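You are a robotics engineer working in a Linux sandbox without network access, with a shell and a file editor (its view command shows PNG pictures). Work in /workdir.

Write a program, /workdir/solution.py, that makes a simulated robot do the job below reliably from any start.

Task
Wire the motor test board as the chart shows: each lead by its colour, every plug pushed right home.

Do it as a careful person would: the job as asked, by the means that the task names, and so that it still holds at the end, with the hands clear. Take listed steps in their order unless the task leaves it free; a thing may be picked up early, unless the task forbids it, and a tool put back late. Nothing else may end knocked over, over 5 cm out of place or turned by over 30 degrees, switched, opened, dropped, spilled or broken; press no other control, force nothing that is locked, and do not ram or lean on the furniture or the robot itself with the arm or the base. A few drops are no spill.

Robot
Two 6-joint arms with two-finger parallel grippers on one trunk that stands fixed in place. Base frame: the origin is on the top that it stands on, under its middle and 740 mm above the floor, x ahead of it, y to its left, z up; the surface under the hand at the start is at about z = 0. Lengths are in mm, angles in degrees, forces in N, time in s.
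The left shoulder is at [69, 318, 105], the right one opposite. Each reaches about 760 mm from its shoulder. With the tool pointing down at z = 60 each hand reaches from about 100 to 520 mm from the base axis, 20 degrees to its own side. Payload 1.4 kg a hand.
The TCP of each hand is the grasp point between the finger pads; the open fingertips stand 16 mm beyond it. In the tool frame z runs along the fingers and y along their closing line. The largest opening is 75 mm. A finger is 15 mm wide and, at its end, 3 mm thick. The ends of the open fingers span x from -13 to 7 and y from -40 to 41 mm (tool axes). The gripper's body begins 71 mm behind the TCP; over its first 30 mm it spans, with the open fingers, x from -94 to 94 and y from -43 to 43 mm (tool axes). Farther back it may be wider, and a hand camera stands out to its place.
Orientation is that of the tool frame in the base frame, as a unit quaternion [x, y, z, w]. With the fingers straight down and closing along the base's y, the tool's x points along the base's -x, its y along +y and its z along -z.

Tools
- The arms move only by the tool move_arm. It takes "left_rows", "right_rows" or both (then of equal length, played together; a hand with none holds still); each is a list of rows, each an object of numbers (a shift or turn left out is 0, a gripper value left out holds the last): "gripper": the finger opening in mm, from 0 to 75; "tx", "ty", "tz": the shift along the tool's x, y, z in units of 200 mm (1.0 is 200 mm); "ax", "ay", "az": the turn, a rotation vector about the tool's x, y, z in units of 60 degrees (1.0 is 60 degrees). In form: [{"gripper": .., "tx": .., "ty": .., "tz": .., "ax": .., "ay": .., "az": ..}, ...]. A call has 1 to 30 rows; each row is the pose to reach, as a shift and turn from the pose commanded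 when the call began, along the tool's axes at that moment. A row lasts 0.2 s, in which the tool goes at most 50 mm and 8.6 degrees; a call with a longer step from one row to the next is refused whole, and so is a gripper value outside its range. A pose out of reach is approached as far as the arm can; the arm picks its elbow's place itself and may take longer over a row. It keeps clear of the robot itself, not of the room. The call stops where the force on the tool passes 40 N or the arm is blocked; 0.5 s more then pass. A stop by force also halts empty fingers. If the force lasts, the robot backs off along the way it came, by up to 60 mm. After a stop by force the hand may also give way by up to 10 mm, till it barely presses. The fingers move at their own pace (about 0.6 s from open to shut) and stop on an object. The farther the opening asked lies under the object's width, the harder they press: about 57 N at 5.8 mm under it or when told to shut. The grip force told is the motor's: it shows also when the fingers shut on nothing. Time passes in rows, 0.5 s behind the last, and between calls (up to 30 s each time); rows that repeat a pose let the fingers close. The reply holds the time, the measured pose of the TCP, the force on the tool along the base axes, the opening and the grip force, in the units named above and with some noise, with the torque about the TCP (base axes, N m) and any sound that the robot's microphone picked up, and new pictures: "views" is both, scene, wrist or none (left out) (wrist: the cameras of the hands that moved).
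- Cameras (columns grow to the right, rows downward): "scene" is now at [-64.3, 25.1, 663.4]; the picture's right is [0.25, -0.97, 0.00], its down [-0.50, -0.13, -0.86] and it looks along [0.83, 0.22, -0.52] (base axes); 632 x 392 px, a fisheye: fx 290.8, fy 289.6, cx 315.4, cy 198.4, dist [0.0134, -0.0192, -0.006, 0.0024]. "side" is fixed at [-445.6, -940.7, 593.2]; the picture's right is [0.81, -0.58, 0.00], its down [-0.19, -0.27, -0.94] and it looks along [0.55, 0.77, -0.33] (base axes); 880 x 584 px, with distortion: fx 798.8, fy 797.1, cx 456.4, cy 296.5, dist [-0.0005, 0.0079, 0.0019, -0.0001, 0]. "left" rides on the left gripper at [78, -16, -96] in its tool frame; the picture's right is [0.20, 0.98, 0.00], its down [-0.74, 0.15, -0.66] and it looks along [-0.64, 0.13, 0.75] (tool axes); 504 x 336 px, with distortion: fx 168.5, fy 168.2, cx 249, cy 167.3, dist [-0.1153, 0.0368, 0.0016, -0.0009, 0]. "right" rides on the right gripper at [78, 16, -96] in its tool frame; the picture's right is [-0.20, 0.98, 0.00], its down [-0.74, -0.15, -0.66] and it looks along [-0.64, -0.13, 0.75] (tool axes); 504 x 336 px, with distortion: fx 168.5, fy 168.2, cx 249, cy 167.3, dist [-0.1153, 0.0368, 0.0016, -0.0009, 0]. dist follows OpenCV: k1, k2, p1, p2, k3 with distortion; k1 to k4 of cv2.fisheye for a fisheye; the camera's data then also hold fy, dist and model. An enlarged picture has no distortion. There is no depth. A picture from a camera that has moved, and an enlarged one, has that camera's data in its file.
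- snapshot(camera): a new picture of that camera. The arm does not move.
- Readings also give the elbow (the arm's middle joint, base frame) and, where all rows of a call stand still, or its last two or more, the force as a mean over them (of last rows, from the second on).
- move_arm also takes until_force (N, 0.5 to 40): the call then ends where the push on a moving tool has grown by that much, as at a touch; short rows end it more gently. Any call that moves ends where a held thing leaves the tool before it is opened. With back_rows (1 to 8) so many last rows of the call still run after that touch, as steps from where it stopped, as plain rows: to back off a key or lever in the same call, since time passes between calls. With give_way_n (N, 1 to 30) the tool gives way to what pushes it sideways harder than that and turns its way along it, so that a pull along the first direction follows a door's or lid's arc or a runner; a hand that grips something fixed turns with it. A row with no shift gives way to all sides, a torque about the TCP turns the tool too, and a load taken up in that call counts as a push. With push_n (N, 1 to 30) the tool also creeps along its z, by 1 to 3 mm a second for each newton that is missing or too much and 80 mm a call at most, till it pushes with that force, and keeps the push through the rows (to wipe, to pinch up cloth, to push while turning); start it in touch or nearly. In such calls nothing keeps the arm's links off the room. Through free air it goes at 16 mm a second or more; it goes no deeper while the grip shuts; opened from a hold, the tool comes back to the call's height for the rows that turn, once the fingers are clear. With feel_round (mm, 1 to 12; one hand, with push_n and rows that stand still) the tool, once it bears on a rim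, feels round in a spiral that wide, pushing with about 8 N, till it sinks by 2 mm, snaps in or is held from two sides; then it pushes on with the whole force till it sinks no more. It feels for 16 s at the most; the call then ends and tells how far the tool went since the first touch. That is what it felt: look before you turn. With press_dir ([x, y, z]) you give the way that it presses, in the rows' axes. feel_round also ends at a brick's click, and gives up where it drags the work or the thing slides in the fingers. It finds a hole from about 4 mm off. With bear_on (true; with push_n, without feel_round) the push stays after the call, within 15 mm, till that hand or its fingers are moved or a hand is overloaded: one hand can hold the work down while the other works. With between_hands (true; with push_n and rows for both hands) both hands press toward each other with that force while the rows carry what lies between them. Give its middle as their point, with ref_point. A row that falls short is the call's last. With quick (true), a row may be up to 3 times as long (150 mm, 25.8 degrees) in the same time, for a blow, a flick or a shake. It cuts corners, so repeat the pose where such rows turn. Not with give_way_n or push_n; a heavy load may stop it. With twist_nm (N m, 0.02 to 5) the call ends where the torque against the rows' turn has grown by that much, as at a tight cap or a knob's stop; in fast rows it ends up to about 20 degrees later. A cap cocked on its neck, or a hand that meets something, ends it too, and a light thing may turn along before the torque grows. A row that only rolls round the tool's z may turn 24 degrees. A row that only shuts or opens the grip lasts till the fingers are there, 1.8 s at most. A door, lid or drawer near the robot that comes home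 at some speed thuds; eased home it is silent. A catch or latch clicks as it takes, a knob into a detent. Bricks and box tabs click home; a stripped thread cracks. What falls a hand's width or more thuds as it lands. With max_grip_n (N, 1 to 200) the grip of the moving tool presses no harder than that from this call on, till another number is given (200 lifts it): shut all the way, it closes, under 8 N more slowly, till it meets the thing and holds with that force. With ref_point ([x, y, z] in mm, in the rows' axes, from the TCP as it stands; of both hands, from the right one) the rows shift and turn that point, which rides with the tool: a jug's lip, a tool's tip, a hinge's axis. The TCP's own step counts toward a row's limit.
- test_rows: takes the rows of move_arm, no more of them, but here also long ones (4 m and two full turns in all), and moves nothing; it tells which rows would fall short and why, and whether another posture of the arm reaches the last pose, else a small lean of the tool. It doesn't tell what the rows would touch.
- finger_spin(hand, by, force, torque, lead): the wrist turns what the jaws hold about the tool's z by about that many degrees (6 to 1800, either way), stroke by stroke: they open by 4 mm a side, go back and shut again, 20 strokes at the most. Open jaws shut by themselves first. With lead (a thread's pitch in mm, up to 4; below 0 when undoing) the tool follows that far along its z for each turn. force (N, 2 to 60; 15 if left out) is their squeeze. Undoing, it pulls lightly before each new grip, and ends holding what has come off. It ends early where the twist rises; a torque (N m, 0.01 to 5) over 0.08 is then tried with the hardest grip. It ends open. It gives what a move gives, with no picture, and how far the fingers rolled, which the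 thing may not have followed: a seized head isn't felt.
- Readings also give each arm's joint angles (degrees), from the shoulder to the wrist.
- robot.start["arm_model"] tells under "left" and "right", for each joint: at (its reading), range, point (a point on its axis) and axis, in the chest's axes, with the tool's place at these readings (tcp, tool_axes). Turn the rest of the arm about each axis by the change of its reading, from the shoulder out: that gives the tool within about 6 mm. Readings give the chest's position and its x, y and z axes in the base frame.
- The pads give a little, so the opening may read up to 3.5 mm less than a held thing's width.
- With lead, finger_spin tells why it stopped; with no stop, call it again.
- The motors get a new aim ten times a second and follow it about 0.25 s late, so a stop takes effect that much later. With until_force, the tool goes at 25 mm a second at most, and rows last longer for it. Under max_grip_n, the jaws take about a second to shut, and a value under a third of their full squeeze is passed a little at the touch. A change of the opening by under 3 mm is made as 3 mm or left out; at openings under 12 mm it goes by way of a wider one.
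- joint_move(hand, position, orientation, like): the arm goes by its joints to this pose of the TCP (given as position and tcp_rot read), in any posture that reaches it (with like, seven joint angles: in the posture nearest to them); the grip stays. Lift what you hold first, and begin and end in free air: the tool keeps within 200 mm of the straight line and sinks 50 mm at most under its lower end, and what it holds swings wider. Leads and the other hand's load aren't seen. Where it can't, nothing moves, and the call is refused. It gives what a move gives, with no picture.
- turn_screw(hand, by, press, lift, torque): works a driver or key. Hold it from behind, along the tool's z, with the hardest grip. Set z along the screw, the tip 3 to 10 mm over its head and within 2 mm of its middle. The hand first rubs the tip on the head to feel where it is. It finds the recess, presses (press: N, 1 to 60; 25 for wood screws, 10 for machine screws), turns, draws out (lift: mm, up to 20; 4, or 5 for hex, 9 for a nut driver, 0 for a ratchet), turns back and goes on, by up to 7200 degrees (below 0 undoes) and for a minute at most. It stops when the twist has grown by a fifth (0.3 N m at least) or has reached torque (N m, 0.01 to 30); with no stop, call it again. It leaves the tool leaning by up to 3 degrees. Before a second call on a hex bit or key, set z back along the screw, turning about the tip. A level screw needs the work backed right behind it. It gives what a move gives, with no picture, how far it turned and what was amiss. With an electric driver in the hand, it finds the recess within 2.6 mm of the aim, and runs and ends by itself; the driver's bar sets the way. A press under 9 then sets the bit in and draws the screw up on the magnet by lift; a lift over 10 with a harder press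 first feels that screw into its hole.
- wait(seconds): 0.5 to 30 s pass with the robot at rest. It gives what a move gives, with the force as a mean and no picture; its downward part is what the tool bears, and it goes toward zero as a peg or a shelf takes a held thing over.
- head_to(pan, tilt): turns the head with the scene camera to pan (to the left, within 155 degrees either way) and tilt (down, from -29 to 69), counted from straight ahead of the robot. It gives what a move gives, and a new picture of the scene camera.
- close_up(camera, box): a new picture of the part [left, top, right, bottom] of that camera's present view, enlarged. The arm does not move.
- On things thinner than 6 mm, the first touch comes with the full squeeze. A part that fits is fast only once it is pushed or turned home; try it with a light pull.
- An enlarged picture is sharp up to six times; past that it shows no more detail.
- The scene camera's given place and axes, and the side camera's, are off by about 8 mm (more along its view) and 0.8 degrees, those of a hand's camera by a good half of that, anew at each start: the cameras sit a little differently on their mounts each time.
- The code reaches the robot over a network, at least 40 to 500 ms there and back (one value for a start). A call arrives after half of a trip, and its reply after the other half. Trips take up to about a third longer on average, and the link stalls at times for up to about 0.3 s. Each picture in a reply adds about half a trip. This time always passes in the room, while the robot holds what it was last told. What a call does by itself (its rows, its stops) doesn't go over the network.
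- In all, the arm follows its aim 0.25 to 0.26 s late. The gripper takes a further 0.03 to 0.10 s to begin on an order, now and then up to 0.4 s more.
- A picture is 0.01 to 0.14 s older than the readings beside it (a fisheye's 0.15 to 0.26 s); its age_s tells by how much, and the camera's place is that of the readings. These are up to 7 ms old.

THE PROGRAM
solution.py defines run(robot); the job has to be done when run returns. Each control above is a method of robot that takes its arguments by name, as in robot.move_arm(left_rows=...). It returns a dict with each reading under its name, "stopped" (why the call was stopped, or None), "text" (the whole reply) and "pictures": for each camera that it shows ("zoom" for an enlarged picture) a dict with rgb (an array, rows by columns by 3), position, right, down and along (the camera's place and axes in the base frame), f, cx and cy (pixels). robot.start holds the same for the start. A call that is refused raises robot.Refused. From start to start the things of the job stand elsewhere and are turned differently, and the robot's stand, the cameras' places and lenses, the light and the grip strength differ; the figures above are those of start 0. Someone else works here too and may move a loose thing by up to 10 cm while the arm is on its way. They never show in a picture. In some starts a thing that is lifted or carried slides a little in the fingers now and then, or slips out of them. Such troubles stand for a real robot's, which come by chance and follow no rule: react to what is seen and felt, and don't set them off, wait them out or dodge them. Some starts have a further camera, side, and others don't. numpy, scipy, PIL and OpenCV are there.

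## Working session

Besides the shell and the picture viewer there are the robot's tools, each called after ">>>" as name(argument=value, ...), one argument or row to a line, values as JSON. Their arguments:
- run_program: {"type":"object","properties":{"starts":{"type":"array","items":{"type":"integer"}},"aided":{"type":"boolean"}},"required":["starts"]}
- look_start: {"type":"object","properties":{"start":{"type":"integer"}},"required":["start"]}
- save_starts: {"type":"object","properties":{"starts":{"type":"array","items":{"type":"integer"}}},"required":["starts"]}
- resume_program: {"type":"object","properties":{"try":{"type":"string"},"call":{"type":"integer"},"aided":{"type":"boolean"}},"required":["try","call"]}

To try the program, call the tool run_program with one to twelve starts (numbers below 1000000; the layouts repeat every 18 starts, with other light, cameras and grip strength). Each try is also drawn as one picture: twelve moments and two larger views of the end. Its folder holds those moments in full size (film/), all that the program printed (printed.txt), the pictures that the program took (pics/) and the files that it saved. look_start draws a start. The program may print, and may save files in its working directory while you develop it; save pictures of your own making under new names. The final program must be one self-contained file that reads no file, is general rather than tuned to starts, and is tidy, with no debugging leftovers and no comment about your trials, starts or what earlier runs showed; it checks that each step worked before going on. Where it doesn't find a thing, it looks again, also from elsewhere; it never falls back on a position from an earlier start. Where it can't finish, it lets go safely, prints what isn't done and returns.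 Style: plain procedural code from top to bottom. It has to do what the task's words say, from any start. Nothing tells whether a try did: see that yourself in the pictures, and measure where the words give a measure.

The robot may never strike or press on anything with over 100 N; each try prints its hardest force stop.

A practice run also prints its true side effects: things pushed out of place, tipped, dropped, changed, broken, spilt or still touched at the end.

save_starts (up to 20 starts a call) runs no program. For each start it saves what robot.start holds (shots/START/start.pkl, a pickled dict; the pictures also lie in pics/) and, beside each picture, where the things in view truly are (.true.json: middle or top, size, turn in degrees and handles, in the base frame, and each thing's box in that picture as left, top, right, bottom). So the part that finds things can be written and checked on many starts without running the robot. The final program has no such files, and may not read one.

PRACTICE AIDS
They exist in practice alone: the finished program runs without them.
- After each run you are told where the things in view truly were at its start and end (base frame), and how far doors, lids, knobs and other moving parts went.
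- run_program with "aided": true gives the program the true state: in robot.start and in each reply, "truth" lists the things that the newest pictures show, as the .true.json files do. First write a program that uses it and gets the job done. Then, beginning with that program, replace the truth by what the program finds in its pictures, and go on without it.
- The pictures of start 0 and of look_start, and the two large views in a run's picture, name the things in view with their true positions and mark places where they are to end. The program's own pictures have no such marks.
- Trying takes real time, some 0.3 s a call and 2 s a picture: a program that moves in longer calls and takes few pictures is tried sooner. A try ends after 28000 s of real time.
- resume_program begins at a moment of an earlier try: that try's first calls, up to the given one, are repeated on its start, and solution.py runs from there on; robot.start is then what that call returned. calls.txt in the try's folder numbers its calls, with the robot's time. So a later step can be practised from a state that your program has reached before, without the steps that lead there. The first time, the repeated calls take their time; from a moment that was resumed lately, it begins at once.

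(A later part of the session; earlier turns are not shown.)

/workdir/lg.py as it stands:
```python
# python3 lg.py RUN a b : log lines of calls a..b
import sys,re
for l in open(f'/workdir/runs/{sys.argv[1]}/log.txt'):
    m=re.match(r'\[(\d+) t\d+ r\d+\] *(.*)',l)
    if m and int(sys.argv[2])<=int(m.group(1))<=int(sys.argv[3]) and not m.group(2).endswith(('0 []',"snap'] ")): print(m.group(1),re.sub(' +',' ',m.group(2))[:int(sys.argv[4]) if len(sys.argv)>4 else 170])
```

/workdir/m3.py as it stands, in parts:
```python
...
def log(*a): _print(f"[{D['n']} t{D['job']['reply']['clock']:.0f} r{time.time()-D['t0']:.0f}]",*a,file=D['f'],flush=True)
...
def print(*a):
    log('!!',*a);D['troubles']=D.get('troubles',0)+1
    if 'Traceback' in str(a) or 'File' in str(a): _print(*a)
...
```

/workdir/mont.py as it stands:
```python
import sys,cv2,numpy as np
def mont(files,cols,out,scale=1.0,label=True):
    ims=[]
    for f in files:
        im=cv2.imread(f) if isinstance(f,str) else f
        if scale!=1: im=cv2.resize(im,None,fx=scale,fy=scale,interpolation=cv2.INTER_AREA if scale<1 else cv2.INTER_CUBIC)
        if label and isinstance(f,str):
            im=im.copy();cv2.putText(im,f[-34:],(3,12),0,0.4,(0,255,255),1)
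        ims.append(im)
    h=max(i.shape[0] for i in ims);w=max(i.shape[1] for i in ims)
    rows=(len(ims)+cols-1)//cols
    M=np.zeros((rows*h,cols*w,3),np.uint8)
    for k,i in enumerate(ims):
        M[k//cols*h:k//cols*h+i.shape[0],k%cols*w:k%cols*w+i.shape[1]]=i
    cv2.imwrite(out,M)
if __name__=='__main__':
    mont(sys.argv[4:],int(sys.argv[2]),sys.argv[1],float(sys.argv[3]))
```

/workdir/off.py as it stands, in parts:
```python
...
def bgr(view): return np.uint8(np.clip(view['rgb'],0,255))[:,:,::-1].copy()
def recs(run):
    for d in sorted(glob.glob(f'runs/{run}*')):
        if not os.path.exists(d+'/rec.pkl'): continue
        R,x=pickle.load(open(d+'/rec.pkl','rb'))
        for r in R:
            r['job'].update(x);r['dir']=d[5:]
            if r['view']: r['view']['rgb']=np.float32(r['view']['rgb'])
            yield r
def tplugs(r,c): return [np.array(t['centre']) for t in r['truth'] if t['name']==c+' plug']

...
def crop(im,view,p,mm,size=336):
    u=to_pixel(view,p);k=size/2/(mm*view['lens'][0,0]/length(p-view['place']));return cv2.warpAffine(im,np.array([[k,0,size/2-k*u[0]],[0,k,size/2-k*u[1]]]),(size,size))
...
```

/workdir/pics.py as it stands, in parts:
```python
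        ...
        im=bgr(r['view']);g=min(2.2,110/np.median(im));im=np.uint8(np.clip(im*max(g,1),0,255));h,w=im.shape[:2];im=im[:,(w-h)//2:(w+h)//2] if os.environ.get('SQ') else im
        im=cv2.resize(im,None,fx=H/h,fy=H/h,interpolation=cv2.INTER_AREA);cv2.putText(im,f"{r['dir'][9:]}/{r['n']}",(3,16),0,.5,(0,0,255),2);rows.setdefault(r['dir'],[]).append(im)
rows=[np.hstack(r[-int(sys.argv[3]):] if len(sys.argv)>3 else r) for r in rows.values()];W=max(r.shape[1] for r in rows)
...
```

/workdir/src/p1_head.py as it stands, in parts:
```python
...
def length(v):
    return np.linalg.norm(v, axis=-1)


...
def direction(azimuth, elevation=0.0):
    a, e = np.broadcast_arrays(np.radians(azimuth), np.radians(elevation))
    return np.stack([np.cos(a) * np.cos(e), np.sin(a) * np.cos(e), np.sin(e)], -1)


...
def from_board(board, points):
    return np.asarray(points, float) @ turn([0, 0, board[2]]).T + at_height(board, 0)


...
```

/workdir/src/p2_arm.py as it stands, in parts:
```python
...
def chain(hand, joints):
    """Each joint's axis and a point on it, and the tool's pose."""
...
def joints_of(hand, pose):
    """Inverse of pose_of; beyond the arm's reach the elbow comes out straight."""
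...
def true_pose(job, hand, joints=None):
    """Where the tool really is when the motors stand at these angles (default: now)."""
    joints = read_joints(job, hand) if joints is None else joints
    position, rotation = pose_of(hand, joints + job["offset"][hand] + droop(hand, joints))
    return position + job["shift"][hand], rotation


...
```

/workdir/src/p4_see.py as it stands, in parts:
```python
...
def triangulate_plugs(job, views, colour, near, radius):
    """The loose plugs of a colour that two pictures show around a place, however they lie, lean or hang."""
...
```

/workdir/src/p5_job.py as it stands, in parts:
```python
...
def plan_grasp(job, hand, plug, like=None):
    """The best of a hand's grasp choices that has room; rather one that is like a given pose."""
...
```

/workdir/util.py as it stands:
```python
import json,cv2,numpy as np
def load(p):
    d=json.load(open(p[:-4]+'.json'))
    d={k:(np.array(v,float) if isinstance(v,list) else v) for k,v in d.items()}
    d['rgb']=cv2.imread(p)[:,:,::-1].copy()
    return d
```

View /workdir/v/a.png

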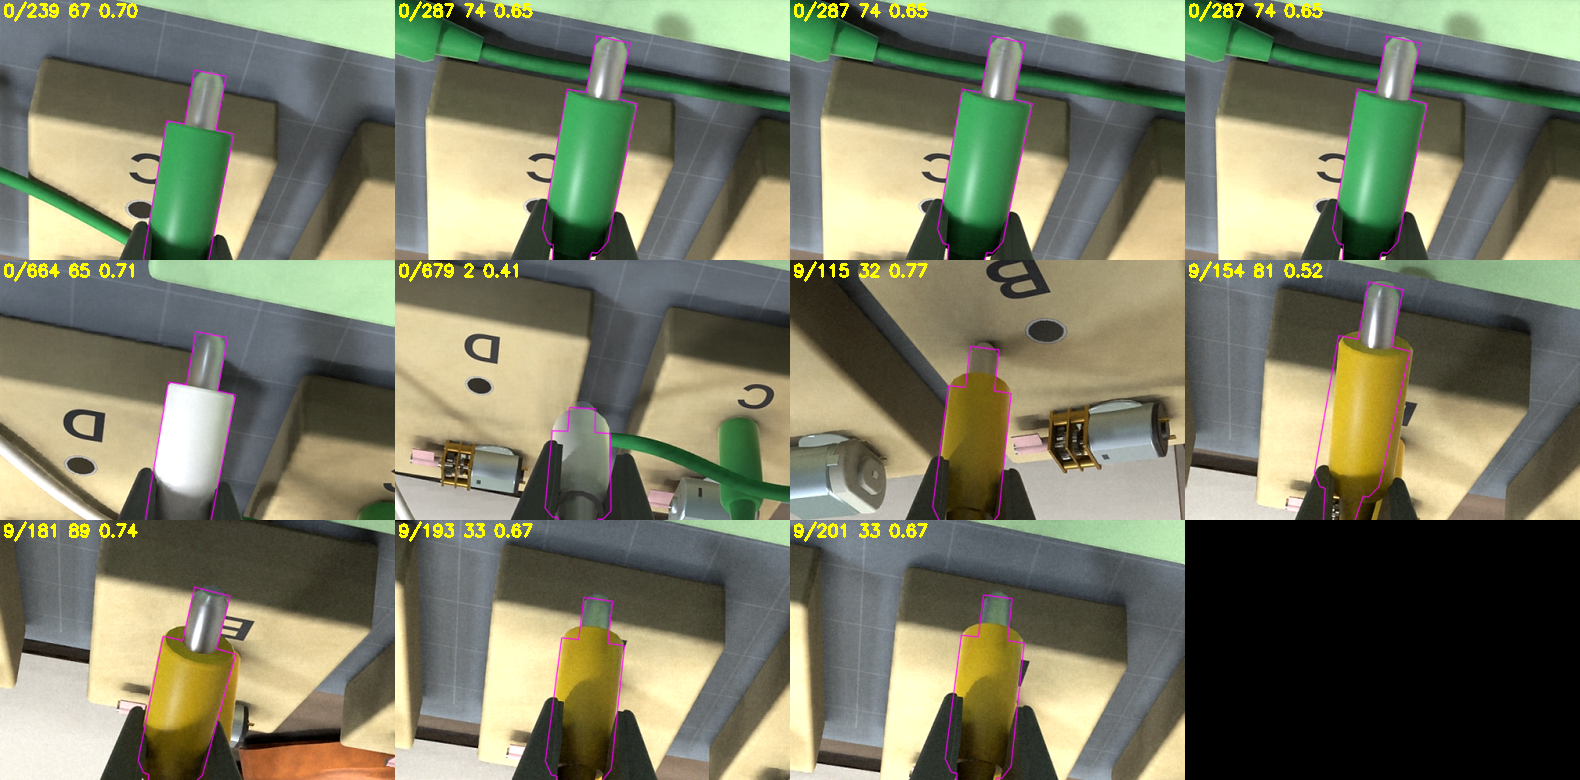

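```bash
cd /workdir && export OMP_NUM_THREADS=1 && python3 lg.py 046_start1 732 1146 190 | grep -v -e touch -e ' down' -e push -e held; H=250 python3 show.py 046_start1:h744,h752,h780,h787,h806,h812,h905,h925
```

```text
732 == black ['POWER'] 
736 see 360 [([-134, -86, 6], 122, 0.46)]
738 see 180 [([-134, -85, 6], 117, 0.41)]
744 ste 55 [([-133, -87, 12], 118, 84, 0.58), ([-170, -59, 52], -39, 49, 0.35)] T [([-80, -111, 44], 2), ([-143, -86, 8], 82)]
744 plan left 91 22 [ 73. -16. 133. 53. 103. 20.]
750 ste 55 [([-135, -87, 11], 117, 90, 0.43)] T [([-80, -111, 44], 2), ([-143, -86, 8], 82)]
750 plan left 78 28 [ 75. 3. 116. 64. 98. -19.]
758 shut 0.0 [-0.5 -1.8 5.1]
758 !! black lead: the fingers did not close on the plug alone
758 free 0.0 3.3/4 4.4/11 9.6/16 10.6/18
765 == black ['POWER'] 
771 see 360 [([-131, -82, 7], 111, 0.46)]
776 see 360 [([-130, -82, 7], 111, 0.44)]
778 see 180 [([-132, -80, 6], 112, 0.41)]
784 ste 55 [([-129, -81, 9], 118, 97, 0.42)] T [([-80, -112, 44], 1), ([-140, -81, 8], 81)]
784 plan left 296 28 [ 67. -6. 126. 62. 101. 40.]
788 >> ['stopped in row 1 (left hand): the force on the tool passed its limit at 40 N (the readings are from after the stop); the commanded pose is now the measured one'] ['take_plug', 'pick', '
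788 anchor left [-0.5 2.7 1.8 -2.4 0.3 0.5]
789 !! black lead: stopped in row 1 (left hand): the force on the tool passed its limit at 40 N (the readings are from after the stop); the commanded pose is now the measured one
789 free 8.1 3.3/4 4.4/11 9.6/16 10.6/18
798 == black ['POWER'] 
805 ste 170 [([-128, -86, 7], 112, 87, 0.58)] T [([-80, -112, 44], 1), ([-140, -83, 7], 83)]
811 ste 55 [([-128, -85, 7], 110, 83, 0.53)] T [([-80, -112, 44], 1), ([-140, -83, 7], 83)]
811 plan left 325 28 [ 80. -21. 138. 44. 109. 2.]
819 shut 10.0 [-0.6 -1.1 4.6]
820 picked left [-14. 0. 18.6] 88 10.0
828 == black ['POWER'] 
832 see 360 [([95, -80, 19], 174, 0.51), ([-177, -115, 6], 143, 0.49)]
836 see 180 [([-178, -115, 6], 145, 0.4)]
842 ste 55 [([-175, -116, 6], 143, 95, 0.48)] T [([-186, -116, 7], 84)]
842 plan left 26 28 [ 67. 8. 113. 65. 86. 28.]
846 shut 10.0 [-2.2 -4.7 3.2]
847 picked left [ 0.1 0. 14.5] 88 10.0
856 == black ['POWER'] stuck
861 shut 10.0 [ 2. -1. 0.4]
865 >> ['heard: pop'] ['next_plug', 'take_plug', 'pull_out']
866 pulled left FUSE OUT 8.1/-0 7.3/-6 7.2/-8 4.8/-10
870 laid [-208 -44 30]
893 == black ['POWER'] 
895 see 180 [([-140, -88, 6], 111, 0.42)]
897 see 360 [([96, -80, 18], 174, 0.51), ([-138, -90, 6], 113, 0.46)]
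899 see 180 [([97, -82, 26], 22, 0.51)]
907 ste 55 [] T []
907 !! black lead: the plug is not where it seemed to be
907 free 40.0 2.2/4 4.9/14 9.9/18 13.2/18
914 == black ['POWER'] 
916 see 180 [([142, -80, 19], -2, 0.51)]
918 see 180 [([142, -80, 20], 0, 0.53)]
920 see 360 [([-137, -92, 6], 114, 0.47), ([207, -87, 6], 82, 0.41)]
922 see 180 [([-139, -89, 6], 110, 0.45)]
928 ste 170 [([111, -77, 17], -156, 64, 0.47)] T []
933 shut 10.0 [ 0.6 -1.7 -0.5]
937 >> ['heard: pop'] ['next_plug', 'take_plug', 'pull_out']
938 pulled left FUSE OUT 9.0/0 8.5/-7 8.0/-9 6.3/-10
942 laid [-208 -44 30]
970 board moved [ 1.3 -0.7 0.4]
971 == black ['POWER'] 
975 see 360 [([-140, -93, 6], -69, 0.43), ([206, -88, 6], 82, 0.42)]
979 see 180 [([140, -81, 20], 0, 0.53)]
985 ste 170 [([110, -78, 17], -154, 59, 0.52)] T []
990 shut 10.0 [ 1.6 -0.9 0.5]
994 >> ['heard: pop'] ['next_plug', 'take_plug', 'pull_out']
995 pulled left FUSE OUT 7.9/0 7.6/-7 7.1/-7 5.6/-10
999 laid [-163 -227 30]
1026 == black ['POWER'] 
1028 see 180 [([-146, -130, 11], -37, 0.42)]
1030 see 360 [([-143, -128, 6], 136, 0.49), ([206, -89, 6], 80, 0.41)]
1032 see 180 [([-146, -128, 11], -36, 0.41)]
1041 ste 55 [([-144, -126, 7], -52, 89, 0.34)] T [([-153, -128, 7], 83)]
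1041 plan left 44 28 [ 98. -23. 145. 45. 111. -107.]
1046 >> ['the left forearm leant on something, up to 21 N'] ['take_plug', 'pick', 'come_down']
1047 >> ['the left forearm leant on something, up to 20 N'] ['take_plug', 'pick', 'set_grip']
1047 shut 9.2 [ 2.2 -0.3 6.1]
1048 anchor left [ 0.9 -2.5 -1.4 2.5 -0.7 1.3]
1049 free 0.0 2.7/6 5.3/12 10.3/17 13.4/19
1058 == black ['POWER'] 
1060 see 180 [([-142, -128, 6], 143, 0.46)]
1062 see 180 [([-142, -128, 6], 144, 0.44)]
1064 see 360 [([-142, -128, 6], 144, 0.5), ([206, -88, 6], 80, 0.4)]
1066 see 180 [([-142, -129, 6], 145, 0.48)]
1074 ste 55 [([-140, -128, 8], 141, 86, 0.54)] T [([-152, -128, 7], 82)]
1074 plan left 173 22 [ 72. -7. 126. 49. 98. 33.]
1080 ste 55 [] T [([-79, -112, 44], 2), ([-152, -128, 7], 82)]
1080 !! black lead: the plug is not where it seemed to be
1080 free 40.0 2.7/6 5.3/12 10.3/17 13.4/19
1087 == black ['POWER'] 
1093 ste 170 [([-140, -129, 7], 141, 95, 0.62)] T [([-79, -112, 44], 2), ([-152, -128, 7], 82)]
1099 ste 55 [([-141, -127, 10], 141, 87, 0.54), ([-163, -82, 62], -69, 45, 0.33)] T [([-79, -112, 44], 2), ([-152, -128, 7], 82)]
1099 plan left 166 22 [ 71. -7. 126. 49. 97. 28.]
1105 ste 55 [] T [([-79, -112, 44], 2), ([-152, -128, 7], 82)]
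1105 !! black lead: the plug is not where it seemed to be
1105 free 40.0 2.7/6 5.3/12 10.3/17 13.4/19
1112 == black ['POWER'] 
1114 see 180 [([-143, -129, 9], 150, 0.54)]
1116 see 180 [([-143, -129, 7], 147, 0.47)]
1118 see 360 [([-141, -128, 6], 145, 0.52)]
1121 see 360 [([-142, -128, 6], 144, 0.5)]
1127 ste 170 [([-139, -130, 5], 142, 93, 0.59)] T [([-79, -112, 44], 2), ([-152, -128, 7], 82)]
1133 ste 55 [([-140, -128, 9], 141, 86, 0.53)] T [([-79, -112, 44], 2), ([-152, -128, 7], 82)]
1133 plan left 173 22 [ 72. -9. 128. 49. 97. 29.]
1139 ste 55 [] T [([-79, -112, 44], 2), ([-152, -128, 7], 82)]
1139 !! black lead: the plug is not where it seemed to be
1139 free 40.0 2.7/6 5.3/12 10.3/17 13.4/19
1146 == black ['POWER'] stuck
```

View /workdir/v/a.png

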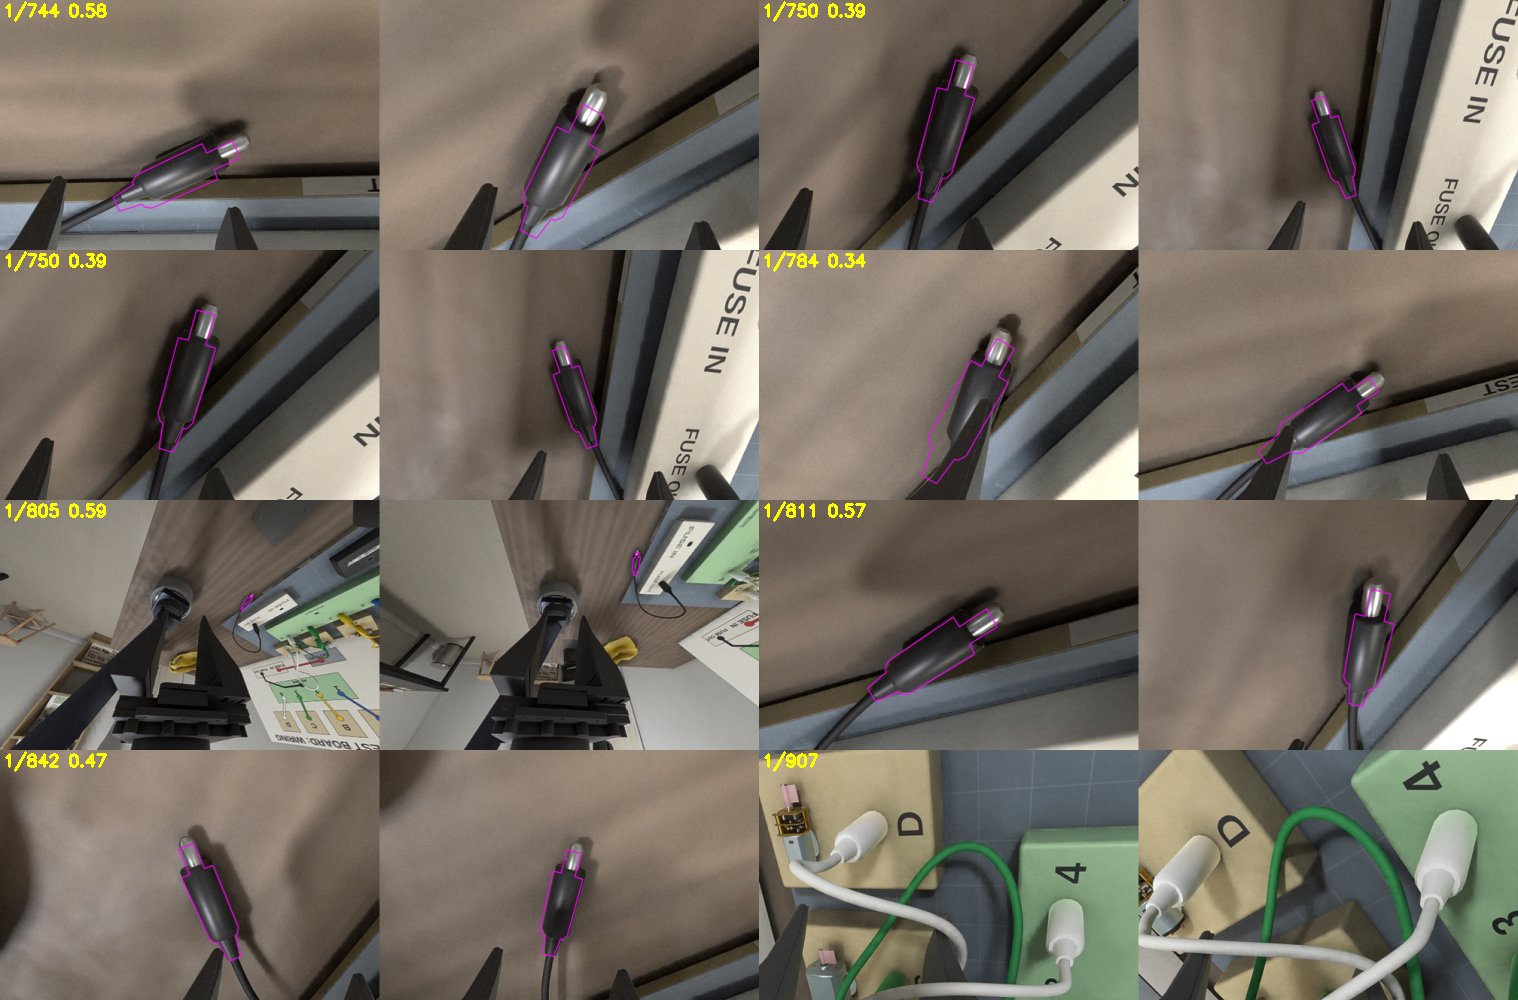

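```bash
cd /workdir && export OMP_NUM_THREADS=1 && cat t13.py t12.py; python3 t13.py 046_start1:744,750,842,1080,1105 046_start9:1020,1056 046_start13:1045,1100
```

```text
from off import *
ims=[]
for a in sys.argv[1:]:
    run,ns=a.split(':');R=[r for r in recs(run) if r['dir']==run and r['kind'] in('hand','head')]
    for n in ns.split(','):
        r=[r for r in R if r['n']<=int(n)][-1];v=r['view'];c=r['colour']
        T=[p for p in tplugs(r,c) if p[2]!=44];p=min(T,key=lambda p:length(p-r['near'])) if T else r['near']
        t=tint(v,c,r['near']);h,s,val=hue_saturation_value(v['rgb'])
        g=lambda x:np.uint8(np.dstack([np.clip(x,0,1)*255]*3))
        ims.append(np.vstack([crop(i,v,p,36,200) for i in(bgr(v),np.uint8(np.dstack([t[...,1],t[...,0],t[...,0]])*255),g(s),g((h-20)/50))]))
cv2.imwrite('v/a.png',np.hstack(ims))
from off import *
t0=time.time();n=0
for r in recs(sys.argv[1]):
    if 'other' not in r: continue
    job=r['job'];v=r['view'];o=dict(r['other'],rgb=np.float32(r['other']['rgb']));n+=1
    F=triangulate_plugs(job,[o,v],r['colour'],r['near'],r['radius']);T=[t for t in r['truth'] if t['name']==r['colour']+' plug' and np.abs(np.array(t['centre'])-r['near'])[:2].max()<r['radius']-5 and t['centre'][2]!=44]
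    s='';bad=len(F)<max(len(T),1)
    for p,q in F:
        t=min(T,key=lambda t:length(np.array(t['centre'])-p[0]),default=None);tilt=np.degrees(np.arccos(-p[1][2]))
        if t is None or length(np.array(t['centre'])-p[0])>22: s+=f' ?{p[0].round()} {tilt:.0f} q{q:.2f}';bad|=q<.8
        else: s+=f" dz{p[0][2]-t['centre'][2]:.0f} tilt{tilt:.0f}/{t['tilt']} q{q:.2f}";bad|=abs(tilt-t['tilt'])>8 or q<.75
    if bad or len(sys.argv)>2: print(r['dir'][9:],r['n'],r['radius'],len(T),s)
print(n,(time.time()-t0)/n)
```

View /workdir/v/a.png

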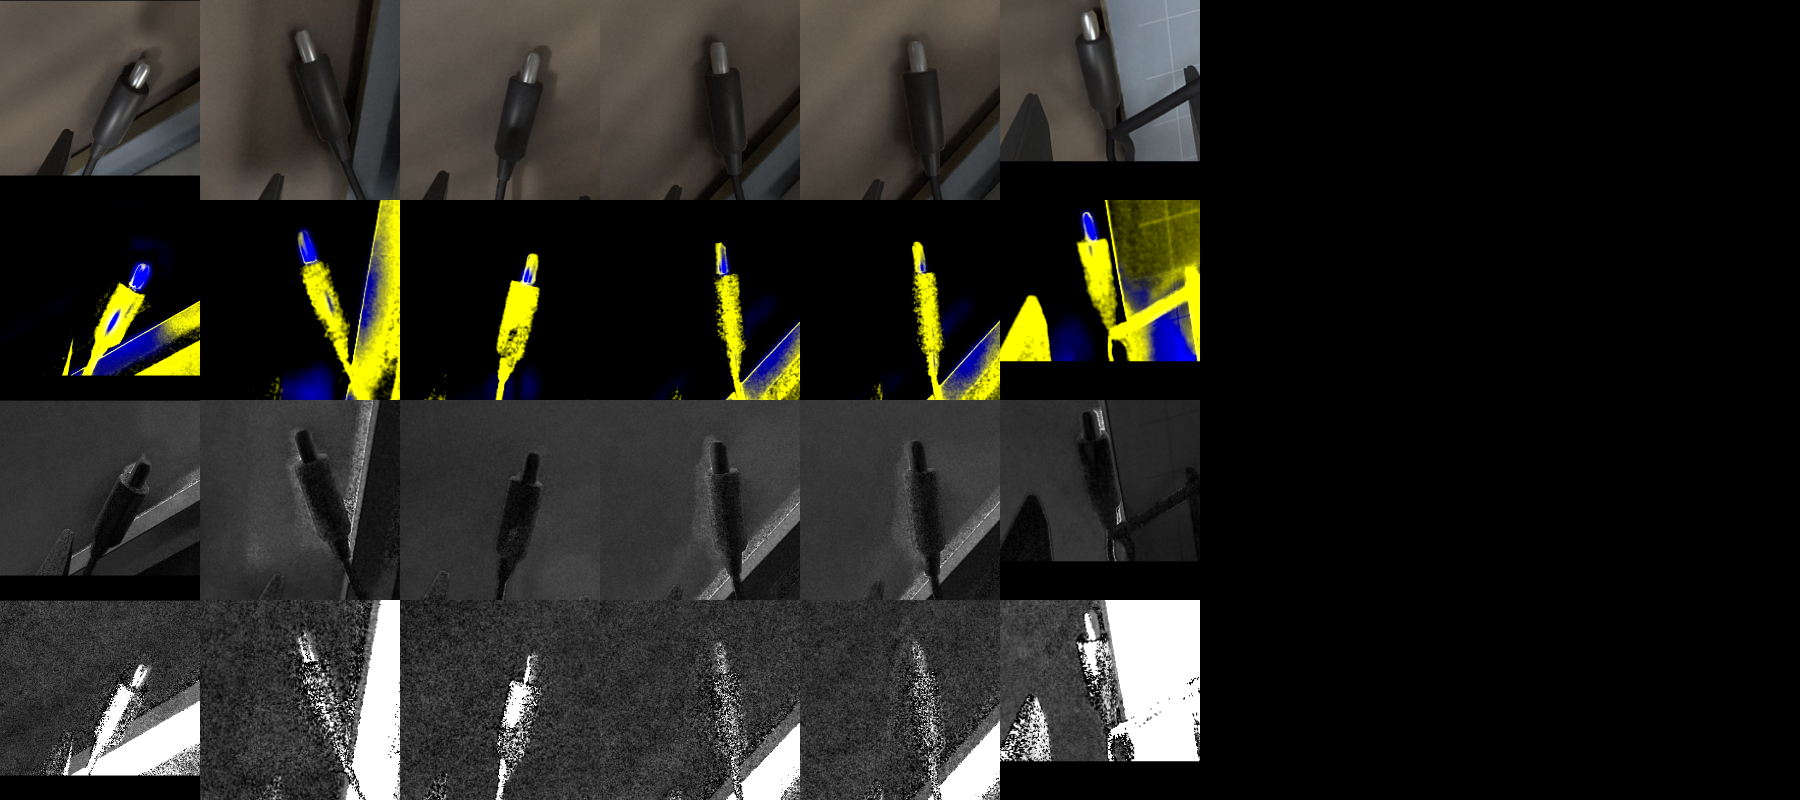

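```bash
cd /workdir && export OMP_NUM_THREADS=1 && python3 - <<'E'
from off import *
import pickle
L=pickle.load(open('runs/046_start1/log.pkl','rb'))
for l in L:
    if 1041<=l[0]<=1052: print(l[0],l[1],[x[:200] for x in l[4]])
r=[r for r in recs('046_start1') if r['dir']=='046_start1' and r['n']==1041][0]
job=r['job'];v=r['view'];o=dict(r['other'],rgb=np.float32(r['other']['rgb']))
F=triangulate_plugs(job,[o,v],'black',r['near'],55);print(F)
p=(from_board(job['board'],[-144,-126,7]),direction(-52))
c,pose,g=plan_grasp(job,'left',p,true_pose(job,'left'))
print(pose[0],joints_of('left',pose));print(chain('left',joints_of('left',pose))[1]);print(job['shift'])
E
python3 - <<'E'
import cv2,numpy as np
a=cv2.imread('/workdir/start0/pics/000_side.png');import glob
fs=sorted(glob.glob('/workdir/runs/046_start1/film/*'));print(fs[-6:])
b=cv2.imread(fs[9]);b=cv2.resize(b,None,fx=584/b.shape[0],fy=584/b.shape[0])
cv2.imwrite('/workdir/v/a.png',np.hstack([a,b]))
E
```

```text
1041 close_up ['2.94 times; it has an f, cx and cy of its own']
1042 move_arm ['stops so far: 1, the hardest at 40 N']
1043 move_arm ['stops so far: 1, the hardest at 40 N']
1044 move_arm ['stops so far: 1, the hardest at 40 N']
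1045 move_arm ['stops so far: 1, the hardest at 40 N']
1046 move_arm ['the left forearm leant on something, up to 21 N', 'stops so far: 1, the hardest at 40 N']
1047 move_arm ['the left forearm leant on something, up to 20 N', 'stops so far: 1, the hardest at 40 N']
1048 move_arm ['the left forearm leant on something, up to 17 N', 'stops so far: 1, the hardest at 40 N', 'stopped in row 3 (left hand): the held thing left the tool; the commanded pose is now the measured one']
1049 joint_move ['stops so far: 1, the hardest at 40 N']
1050 move_arm ['stops so far: 1, the hardest at 40 N']
1051 move_arm ['stops so far: 1, the hardest at 40 N']
1052 move_arm ['stops so far: 1, the hardest at 40 N']
[((array([154.2,  60.9,   7.5]), array([-0.6,  0.8, -0.1])), np.float64(0.3422827124595642))]
[143.6  71.2  16.9] [  95.6  -10.9  148.8   34.5  113.9 -107.9]
[[ 60.  300.  105. ]
 [ 58.  280.1 105. ]
 [ 62.9 329.6 364.3]
 [ 42.4 122.  222.4]
 [ 41.5 112.4 149. ]
 [ 41.5 112.4 149. ]]
{'left': array([ 2.5,  2.5, -0.7]), 'right': array([1.4, 5.8, 0.4])}
['/workdir/runs/046_start1/film/06_1687s.png', '/workdir/runs/046_start1/film/07_1721s.png', '/workdir/runs/046_start1/film/08_1799s.png', '/workdir/runs/046_start1/film/09_1866s.png', '/workdir/runs/046_start1/film/10_1890s.png', '/workdir/runs/046_start1/film/11_1965s.png']
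```

View /workdir/v/a.png

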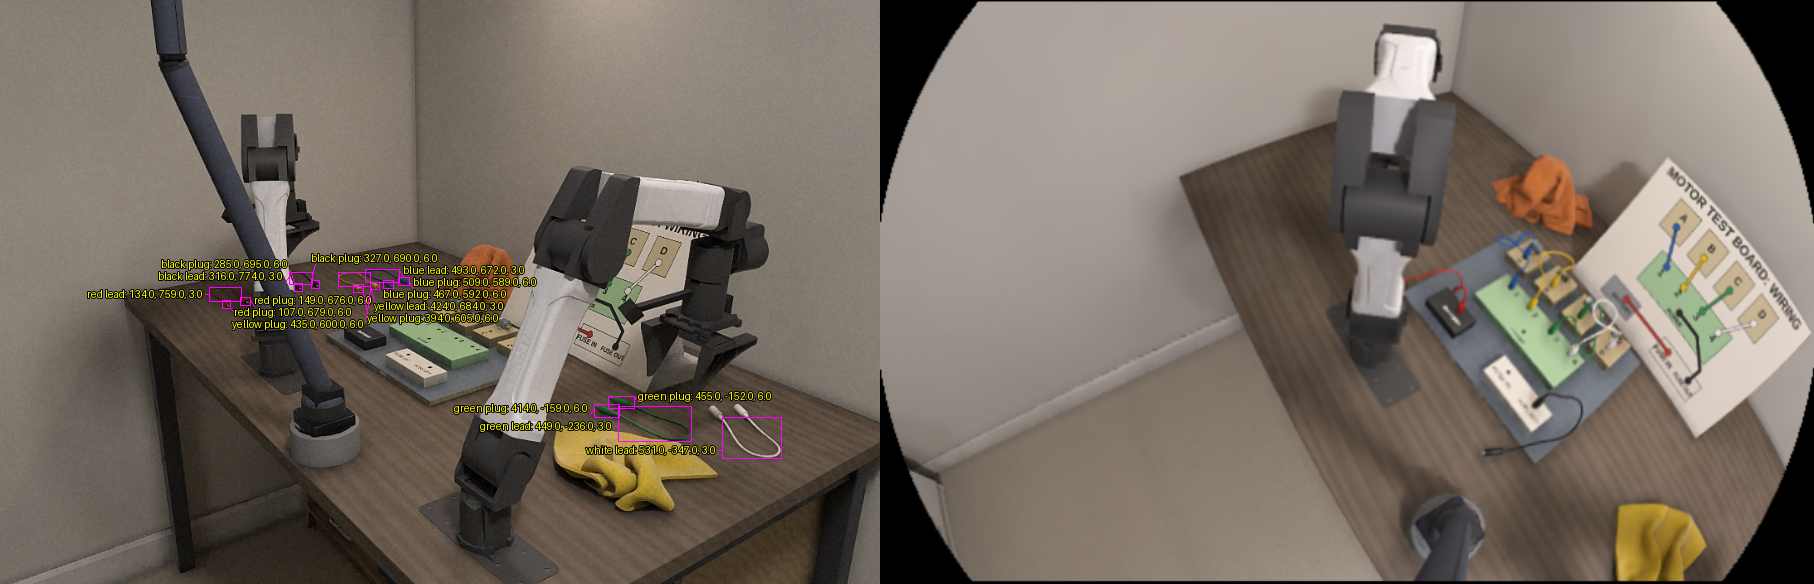

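```bash
cd /workdir && export OMP_NUM_THREADS=1 && for a in "046_start0 381 402" "046_start0 752 909" "046_start0 955 1060" "046_start13 104 131" "046_start13 369 475" "046_start13 517 537"; do echo $a; python3 lg.py $a 150 | grep -e ste -e shut -e plan -e picked; done; H=200 python3 show.py 046_start0:h399,h770,h820,h855,h905,h972,h1000,h1022 046_start13:h125,h395,h448,h470
```

```text
046_start0 381 402
389 ste 55 [([31, -184, 5], -179, 81, 0.79)] T [([30, -185, 8], 79)]
389 plan right 308 28 [35. 47. 56. 76. 70. 32.]
396 shut 0.3 [0.3 4.8 1. ]
046_start0 752 909
761 ste 55 [([162, -198, 5], -166, 113, 0.75)] T []
761 plan left 258 28 [ 48. 46. 60. 69. 109. -110.]
770 shut 1.0 [2.2 0.9 0.5]
798 ste 170 [([150, -30, 55], 52, 57, 0.82), ([191, -249, 5], 35, 45, 0.81), ([181, -135, 7], -5, 39, 0.51)] T []
804 ste 55 [([189, -244, 8], 70, 63, 0.63)] T []
804 plan left 84 28 [ 51. 49. 59. 52. 115. -98.]
810 ste 55 [([183, -241, 19], 49, 38, 0.54)] T []
810 plan left 12 28 [ 53. 56. 48. 57. 124. -75.]
817 shut 0.0 [-1.4 0.6 -5.7]
831 ste 170 [([189, -244, 5], 62, 56, 0.53)] T []
840 ste 55 [([188, -241, 18], 59, 38, 0.59)] T []
840 plan left 134 28 [ 50. 57. 41. 67. 112. -87.]
846 ste 55 [([191, -244, 9], 70, 63, 0.49)] T []
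846 plan left 64 28 [ 48. 53. 44. 61. 110. -64.]
854 shut 0.0 [ 1.2 -1.3 2.4]
881 ste 170 [([190, -242, 5], 66, 59, 0.73), ([350, -367, 15], -2, 51, 0.66), ([135, -221, 5], -99, 92, 0.52)] T []
889 ste 55 [([139, -222, 5], -90, 78, 0.46)] T []
889 plan left 59 28 [ 53. 51. 57. 49. 122. -81.]
896 ste 55 [([193, -243, 8], 68, 63, 0.48)] T []
896 plan left 183 28 [ 36. 44. 59. 70. 98. 106.]
902 ste 55 [] T []
046_start0 955 1060
963 ste 55 [([79, -192, 5], -174, 91, 0.94)] T []
963 plan left 443 16 [ 51. 45. 57. 85. 122. 99.]
971 shut 0.0 [-0.3 -3.9 1.4]
986 ste 55 [([101, -196, 5], -172, 91, 0.94)] T []
986 plan left 276 22 [ 45. 49. 47. 80. 110. 48.]
998 shut 0.0 [-0.9 0.2 -0.7]
1011 ste 170 [([138, -198, 5], 147, 97, 0.82), ([150, -29, 55], 50, 51, 0.79)] T []
1017 ste 55 [] T []
1042 ste 55 [([148, -205, 5], 149, 109, 0.49)] T []
1042 plan left 259 28 [ 42. 29. 86. 34. 102. -4.]
1052 shut 9.8 [ 2.6 -0.8 0.1]
1053 picked left [-8.4 0. 21. ] 131 9.8
046_start13 104 131
117 ste 55 [([214, 392, 8], -20, 87, 0.86)] T [([213, 385, 6], 89)]
117 plan left 106 28 [-57. 55. 46. 63. 66. 110.]
125 shut 0.0 [1.5 2.2 7. ]
046_start13 369 475
377 ste 55 [([77, -84, 20], -127, 66, 0.52)] T [([112, -43, 44], 6), ([76, -90, 21], 69)]
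377 plan left 62 28 [ 9. 4. 112. 62. 75. -105.]
383 ste 55 [([78, -82, 21], -130, 70, 0.82)] T [([112, -43, 44], 6), ([76, -90, 21], 69)]
383 plan left 68 28 [ 2. -6. 123. 42. 79. 33.]
394 shut 0.0 [ 2.7 -1.6 6.8]
409 ste 170 [([77, -79, 21], -136, 87, 0.68), ([127, -35, 49], 24, 84, 0.54)] T [([114, -44, 47], 3), ([73, -87, 21], 70)]
415 ste 55 [([75, -78, 21], -133, 70, 0.51)] T [([114, -44, 47], 3), ([73, -87, 21], 70)]
415 plan left 343 28 [ 11. 12. 102. 72. 78. -107.]
420 shut 10.4 [ 2.3 -2. -4.8]
421 picked left [-6.1 0. 11.5] -64 10.4
436 ste 170 [([59, -117, 23], -155, 83, 0.63), ([130, -34, 44], 25, 92, 0.57), ([104, -44, 59], -158, 97, 0.37)] T [([112, -44, 47], 3), ([53, -124, 24], 
442 ste 55 [] T [([113, -45, 47], 2)]
464 ste 55 [([57, -119, 22], -155, 64, 0.9)] T [([54, -125, 23], 61)]
464 plan left 32 28 [23. 18. 96. 68. 97. 21.]
469 shut 0.0 [-1.2 3.2 0.9]
046_start13 517 537
525 ste 55 [([69, -134, 20], -150, 69, 0.92)] T [([67, -140, 21], 68)]
525 plan left 26 28 [ 12. 11. 104. 59. 83. 47.]
531 shut 0.0 [ 5.6 -6.4 9.2]
```

View /workdir/v/a.png

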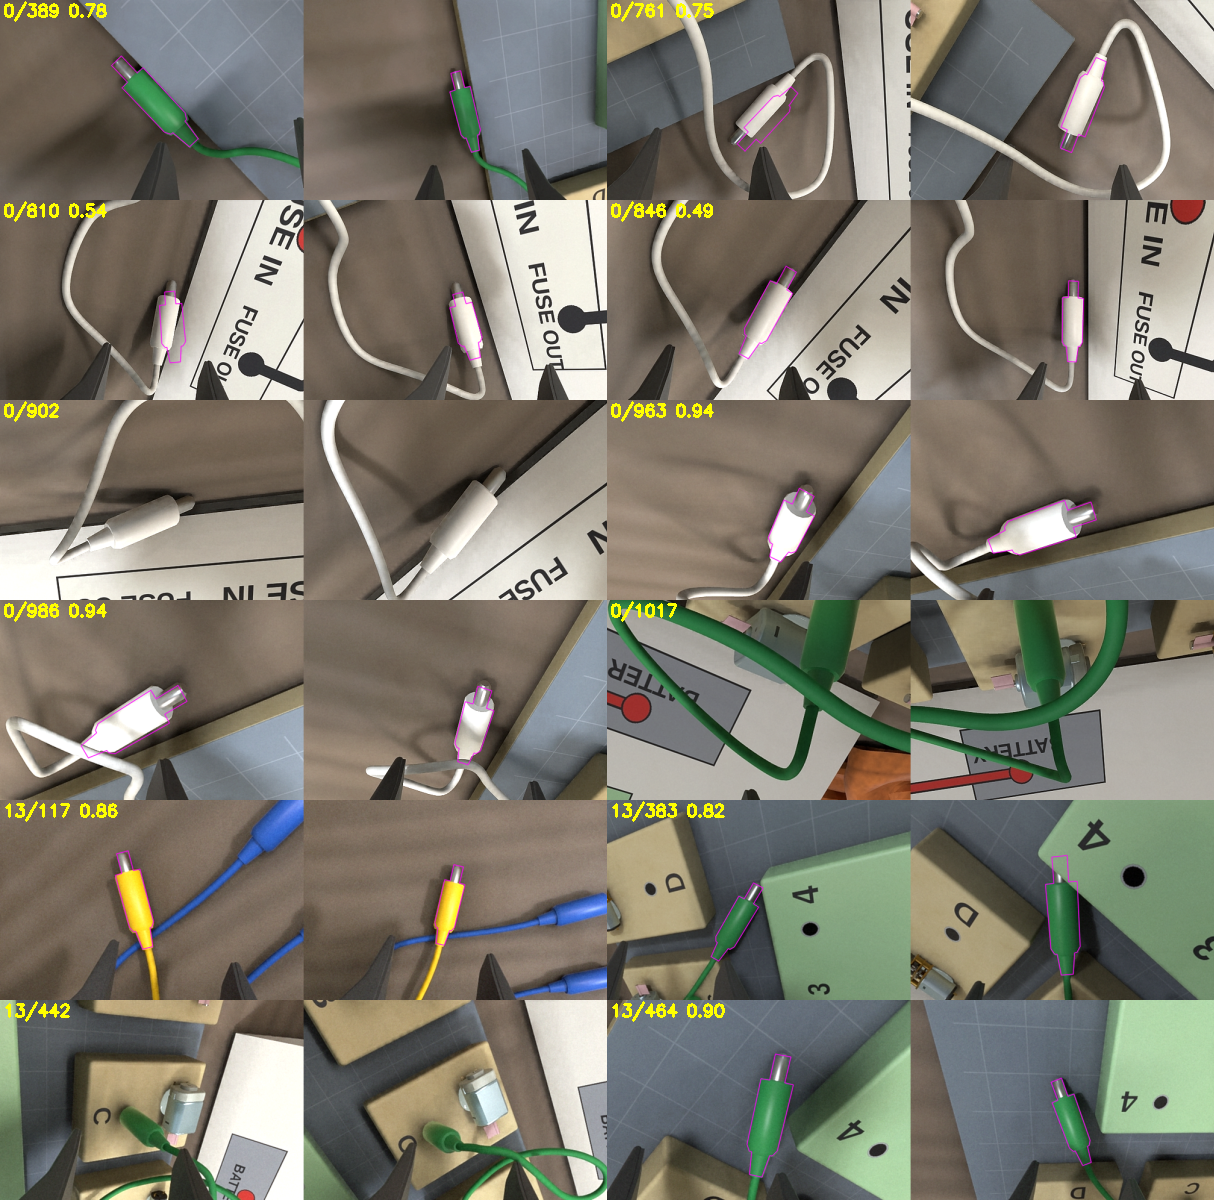

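```bash
cd /workdir && export OMP_NUM_THREADS=1 && cp -r src src_046 && python3 - <<'E'
from off import *
import collections
C=collections.Counter();S=[]
for pre in ['02','03','04']:
  for r in recs(pre):
    if r['kind'] in('hand','head') and r.get('colour') in('black','white'):
        k=(r['dir'][:3],r['colour'],r['kind'],'other' in r,r['radius']);C[k]+=1
        if 'other' in r or r['kind']=='head':
            r['view']['rgb']=np.uint8(r['view']['rgb']);S.append(r)
for k in sorted(C): print(k,C[k])
pickle.dump(S,open('bw.pkl','wb'))
print([t for t in S[-1]['truth'] if 'plug' in t['name']][:1])
E
ls -la bw.pkl; df -h /workdir | tail -1
```

```text
/dev/vda        252G   11G   71G  14% /Traceback (most recent call last):
  File "<stdin>", line 7, in <module>
KeyError: 'radius'
ls: cannot access 'bw.pkl': No such file or directory
```

```bash
cd /workdir && export OMP_NUM_THREADS=1 && cat > mkbw.py <<'E'
from off import *
import collections
C=collections.Counter();S=[]
for pre in sys.argv[1:]:
  for r in recs(pre):
    if r['kind'] in('hand','head') and r.get('colour') in('black','white') and 'radius' in r:
        k=(r['dir'][:3],r['colour'],r['kind'],'other' in r,r['radius']);C[k]+=1
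        if 'other' in r or r['kind']=='head':
            r['view']['rgb']=np.uint8(r['view']['rgb']);S.append(r)
for k in sorted(C): print(k,C[k])
pickle.dump(S,open('bw.pkl','wb'))
print([t for t in S[-1]['truth'] if 'plug' in t['name']][:1])
E
python3 mkbw.py 02 03 04; ls -la bw.pkl
```

```text
('026', 'white', 'hand', False, 55) 3
('026', 'white', 'head', False, 180) 5
('026', 'white', 'head', False, 360) 3
('029', 'white', 'hand', False, 55) 1
('029', 'white', 'head', False, 180) 1
('031', 'black', 'hand', False, 55) 9
('031', 'black', 'head', False, 180) 45
('031', 'black', 'head', False, 360) 45
('031', 'white', 'hand', False, 55) 7
('031', 'white', 'head', False, 180) 4
('031', 'white', 'head', False, 360) 2
('034', 'black', 'hand', False, 55) 4
('034', 'black', 'head', False, 180) 10
('034', 'black', 'head', False, 360) 9
('034', 'white', 'hand', False, 55) 27
('034', 'white', 'head', False, 180) 67
('034', 'white', 'head', False, 360) 109
('045', 'white', 'hand', True, 55) 4
('045', 'white', 'hand', True, 170) 1
('045', 'white', 'head', False, 180) 2
('045', 'white', 'head', False, 360) 3
('046', 'black', 'hand', True, 55) 34
('046', 'black', 'hand', True, 170) 14
('046', 'black', 'head', False, 180) 84
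('046', 'black', 'head', False, 360) 60
('046', 'white', 'hand', True, 55) 27
('046', 'white', 'hand', True, 170) 6
('046', 'white', 'head', False, 180) 34
('046', 'white', 'head', False, 360) 17
[{'name': 'red plug', 'centre': [153.0, 432.0, 6.0], 'size': [12.0, 12.0, 45.0], 'yaw': 12.0, 'tilt': 90, 'foot_top_z': [0.0, 12.0]}]
-rw-r--r-- 1 agent agent 716159073 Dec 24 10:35 bw.pkl
```

```bash
cd /workdir && export OMP_NUM_THREADS=1 && python3 - <<'E'
import pickle
S=pickle.load(open('bw.pkl','rb'))
for c in('black','white'):
    pickle.dump([r for r in S if r['colour']==c and 'other' in r],open(f'st_{c}.pkl','wb'))
    pickle.dump([r for r in S if r['colour']==c and 'other' not in r and r['radius']==180],open(f'hd_{c}.pkl','wb'))
    pickle.dump([r for r in S if r['colour']==c and 'other' not in r and r['radius']==360],open(f'wd_{c}.pkl','wb'))
E
rm bw.pkl; cat > t14.py <<'E'
# raw crops of black plugs in stereo second views
from off import *
S=pickle.load(open('st_black.pkl','rb'));ims=[]
for r in S:
    T=[p for p in tplugs(r,'black') if not 42<p[2]<48 and np.abs(p-r['near'])[:2].max()<r['radius']]
    if not T: continue
    p=min(T,key=lambda p:length(p-r['near']));v=r['view']
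    im=crop(bgr(v),v,p,40,200);im=np.uint8(255*(im/255)**.7);cv2.putText(im,f"{r['dir'][9:]}/{r['n']}",(3,14),0,.45,(0,255,255),1);ims.append(im)
while len(ims)%8: ims.append(ims[0]*0)
cv2.imwrite('v/a.png',np.vstack([np.hstack(ims[i:i+8]) for i in range(0,len(ims),8)]))
E
python3 t14.py
```

```text
(no output)
```

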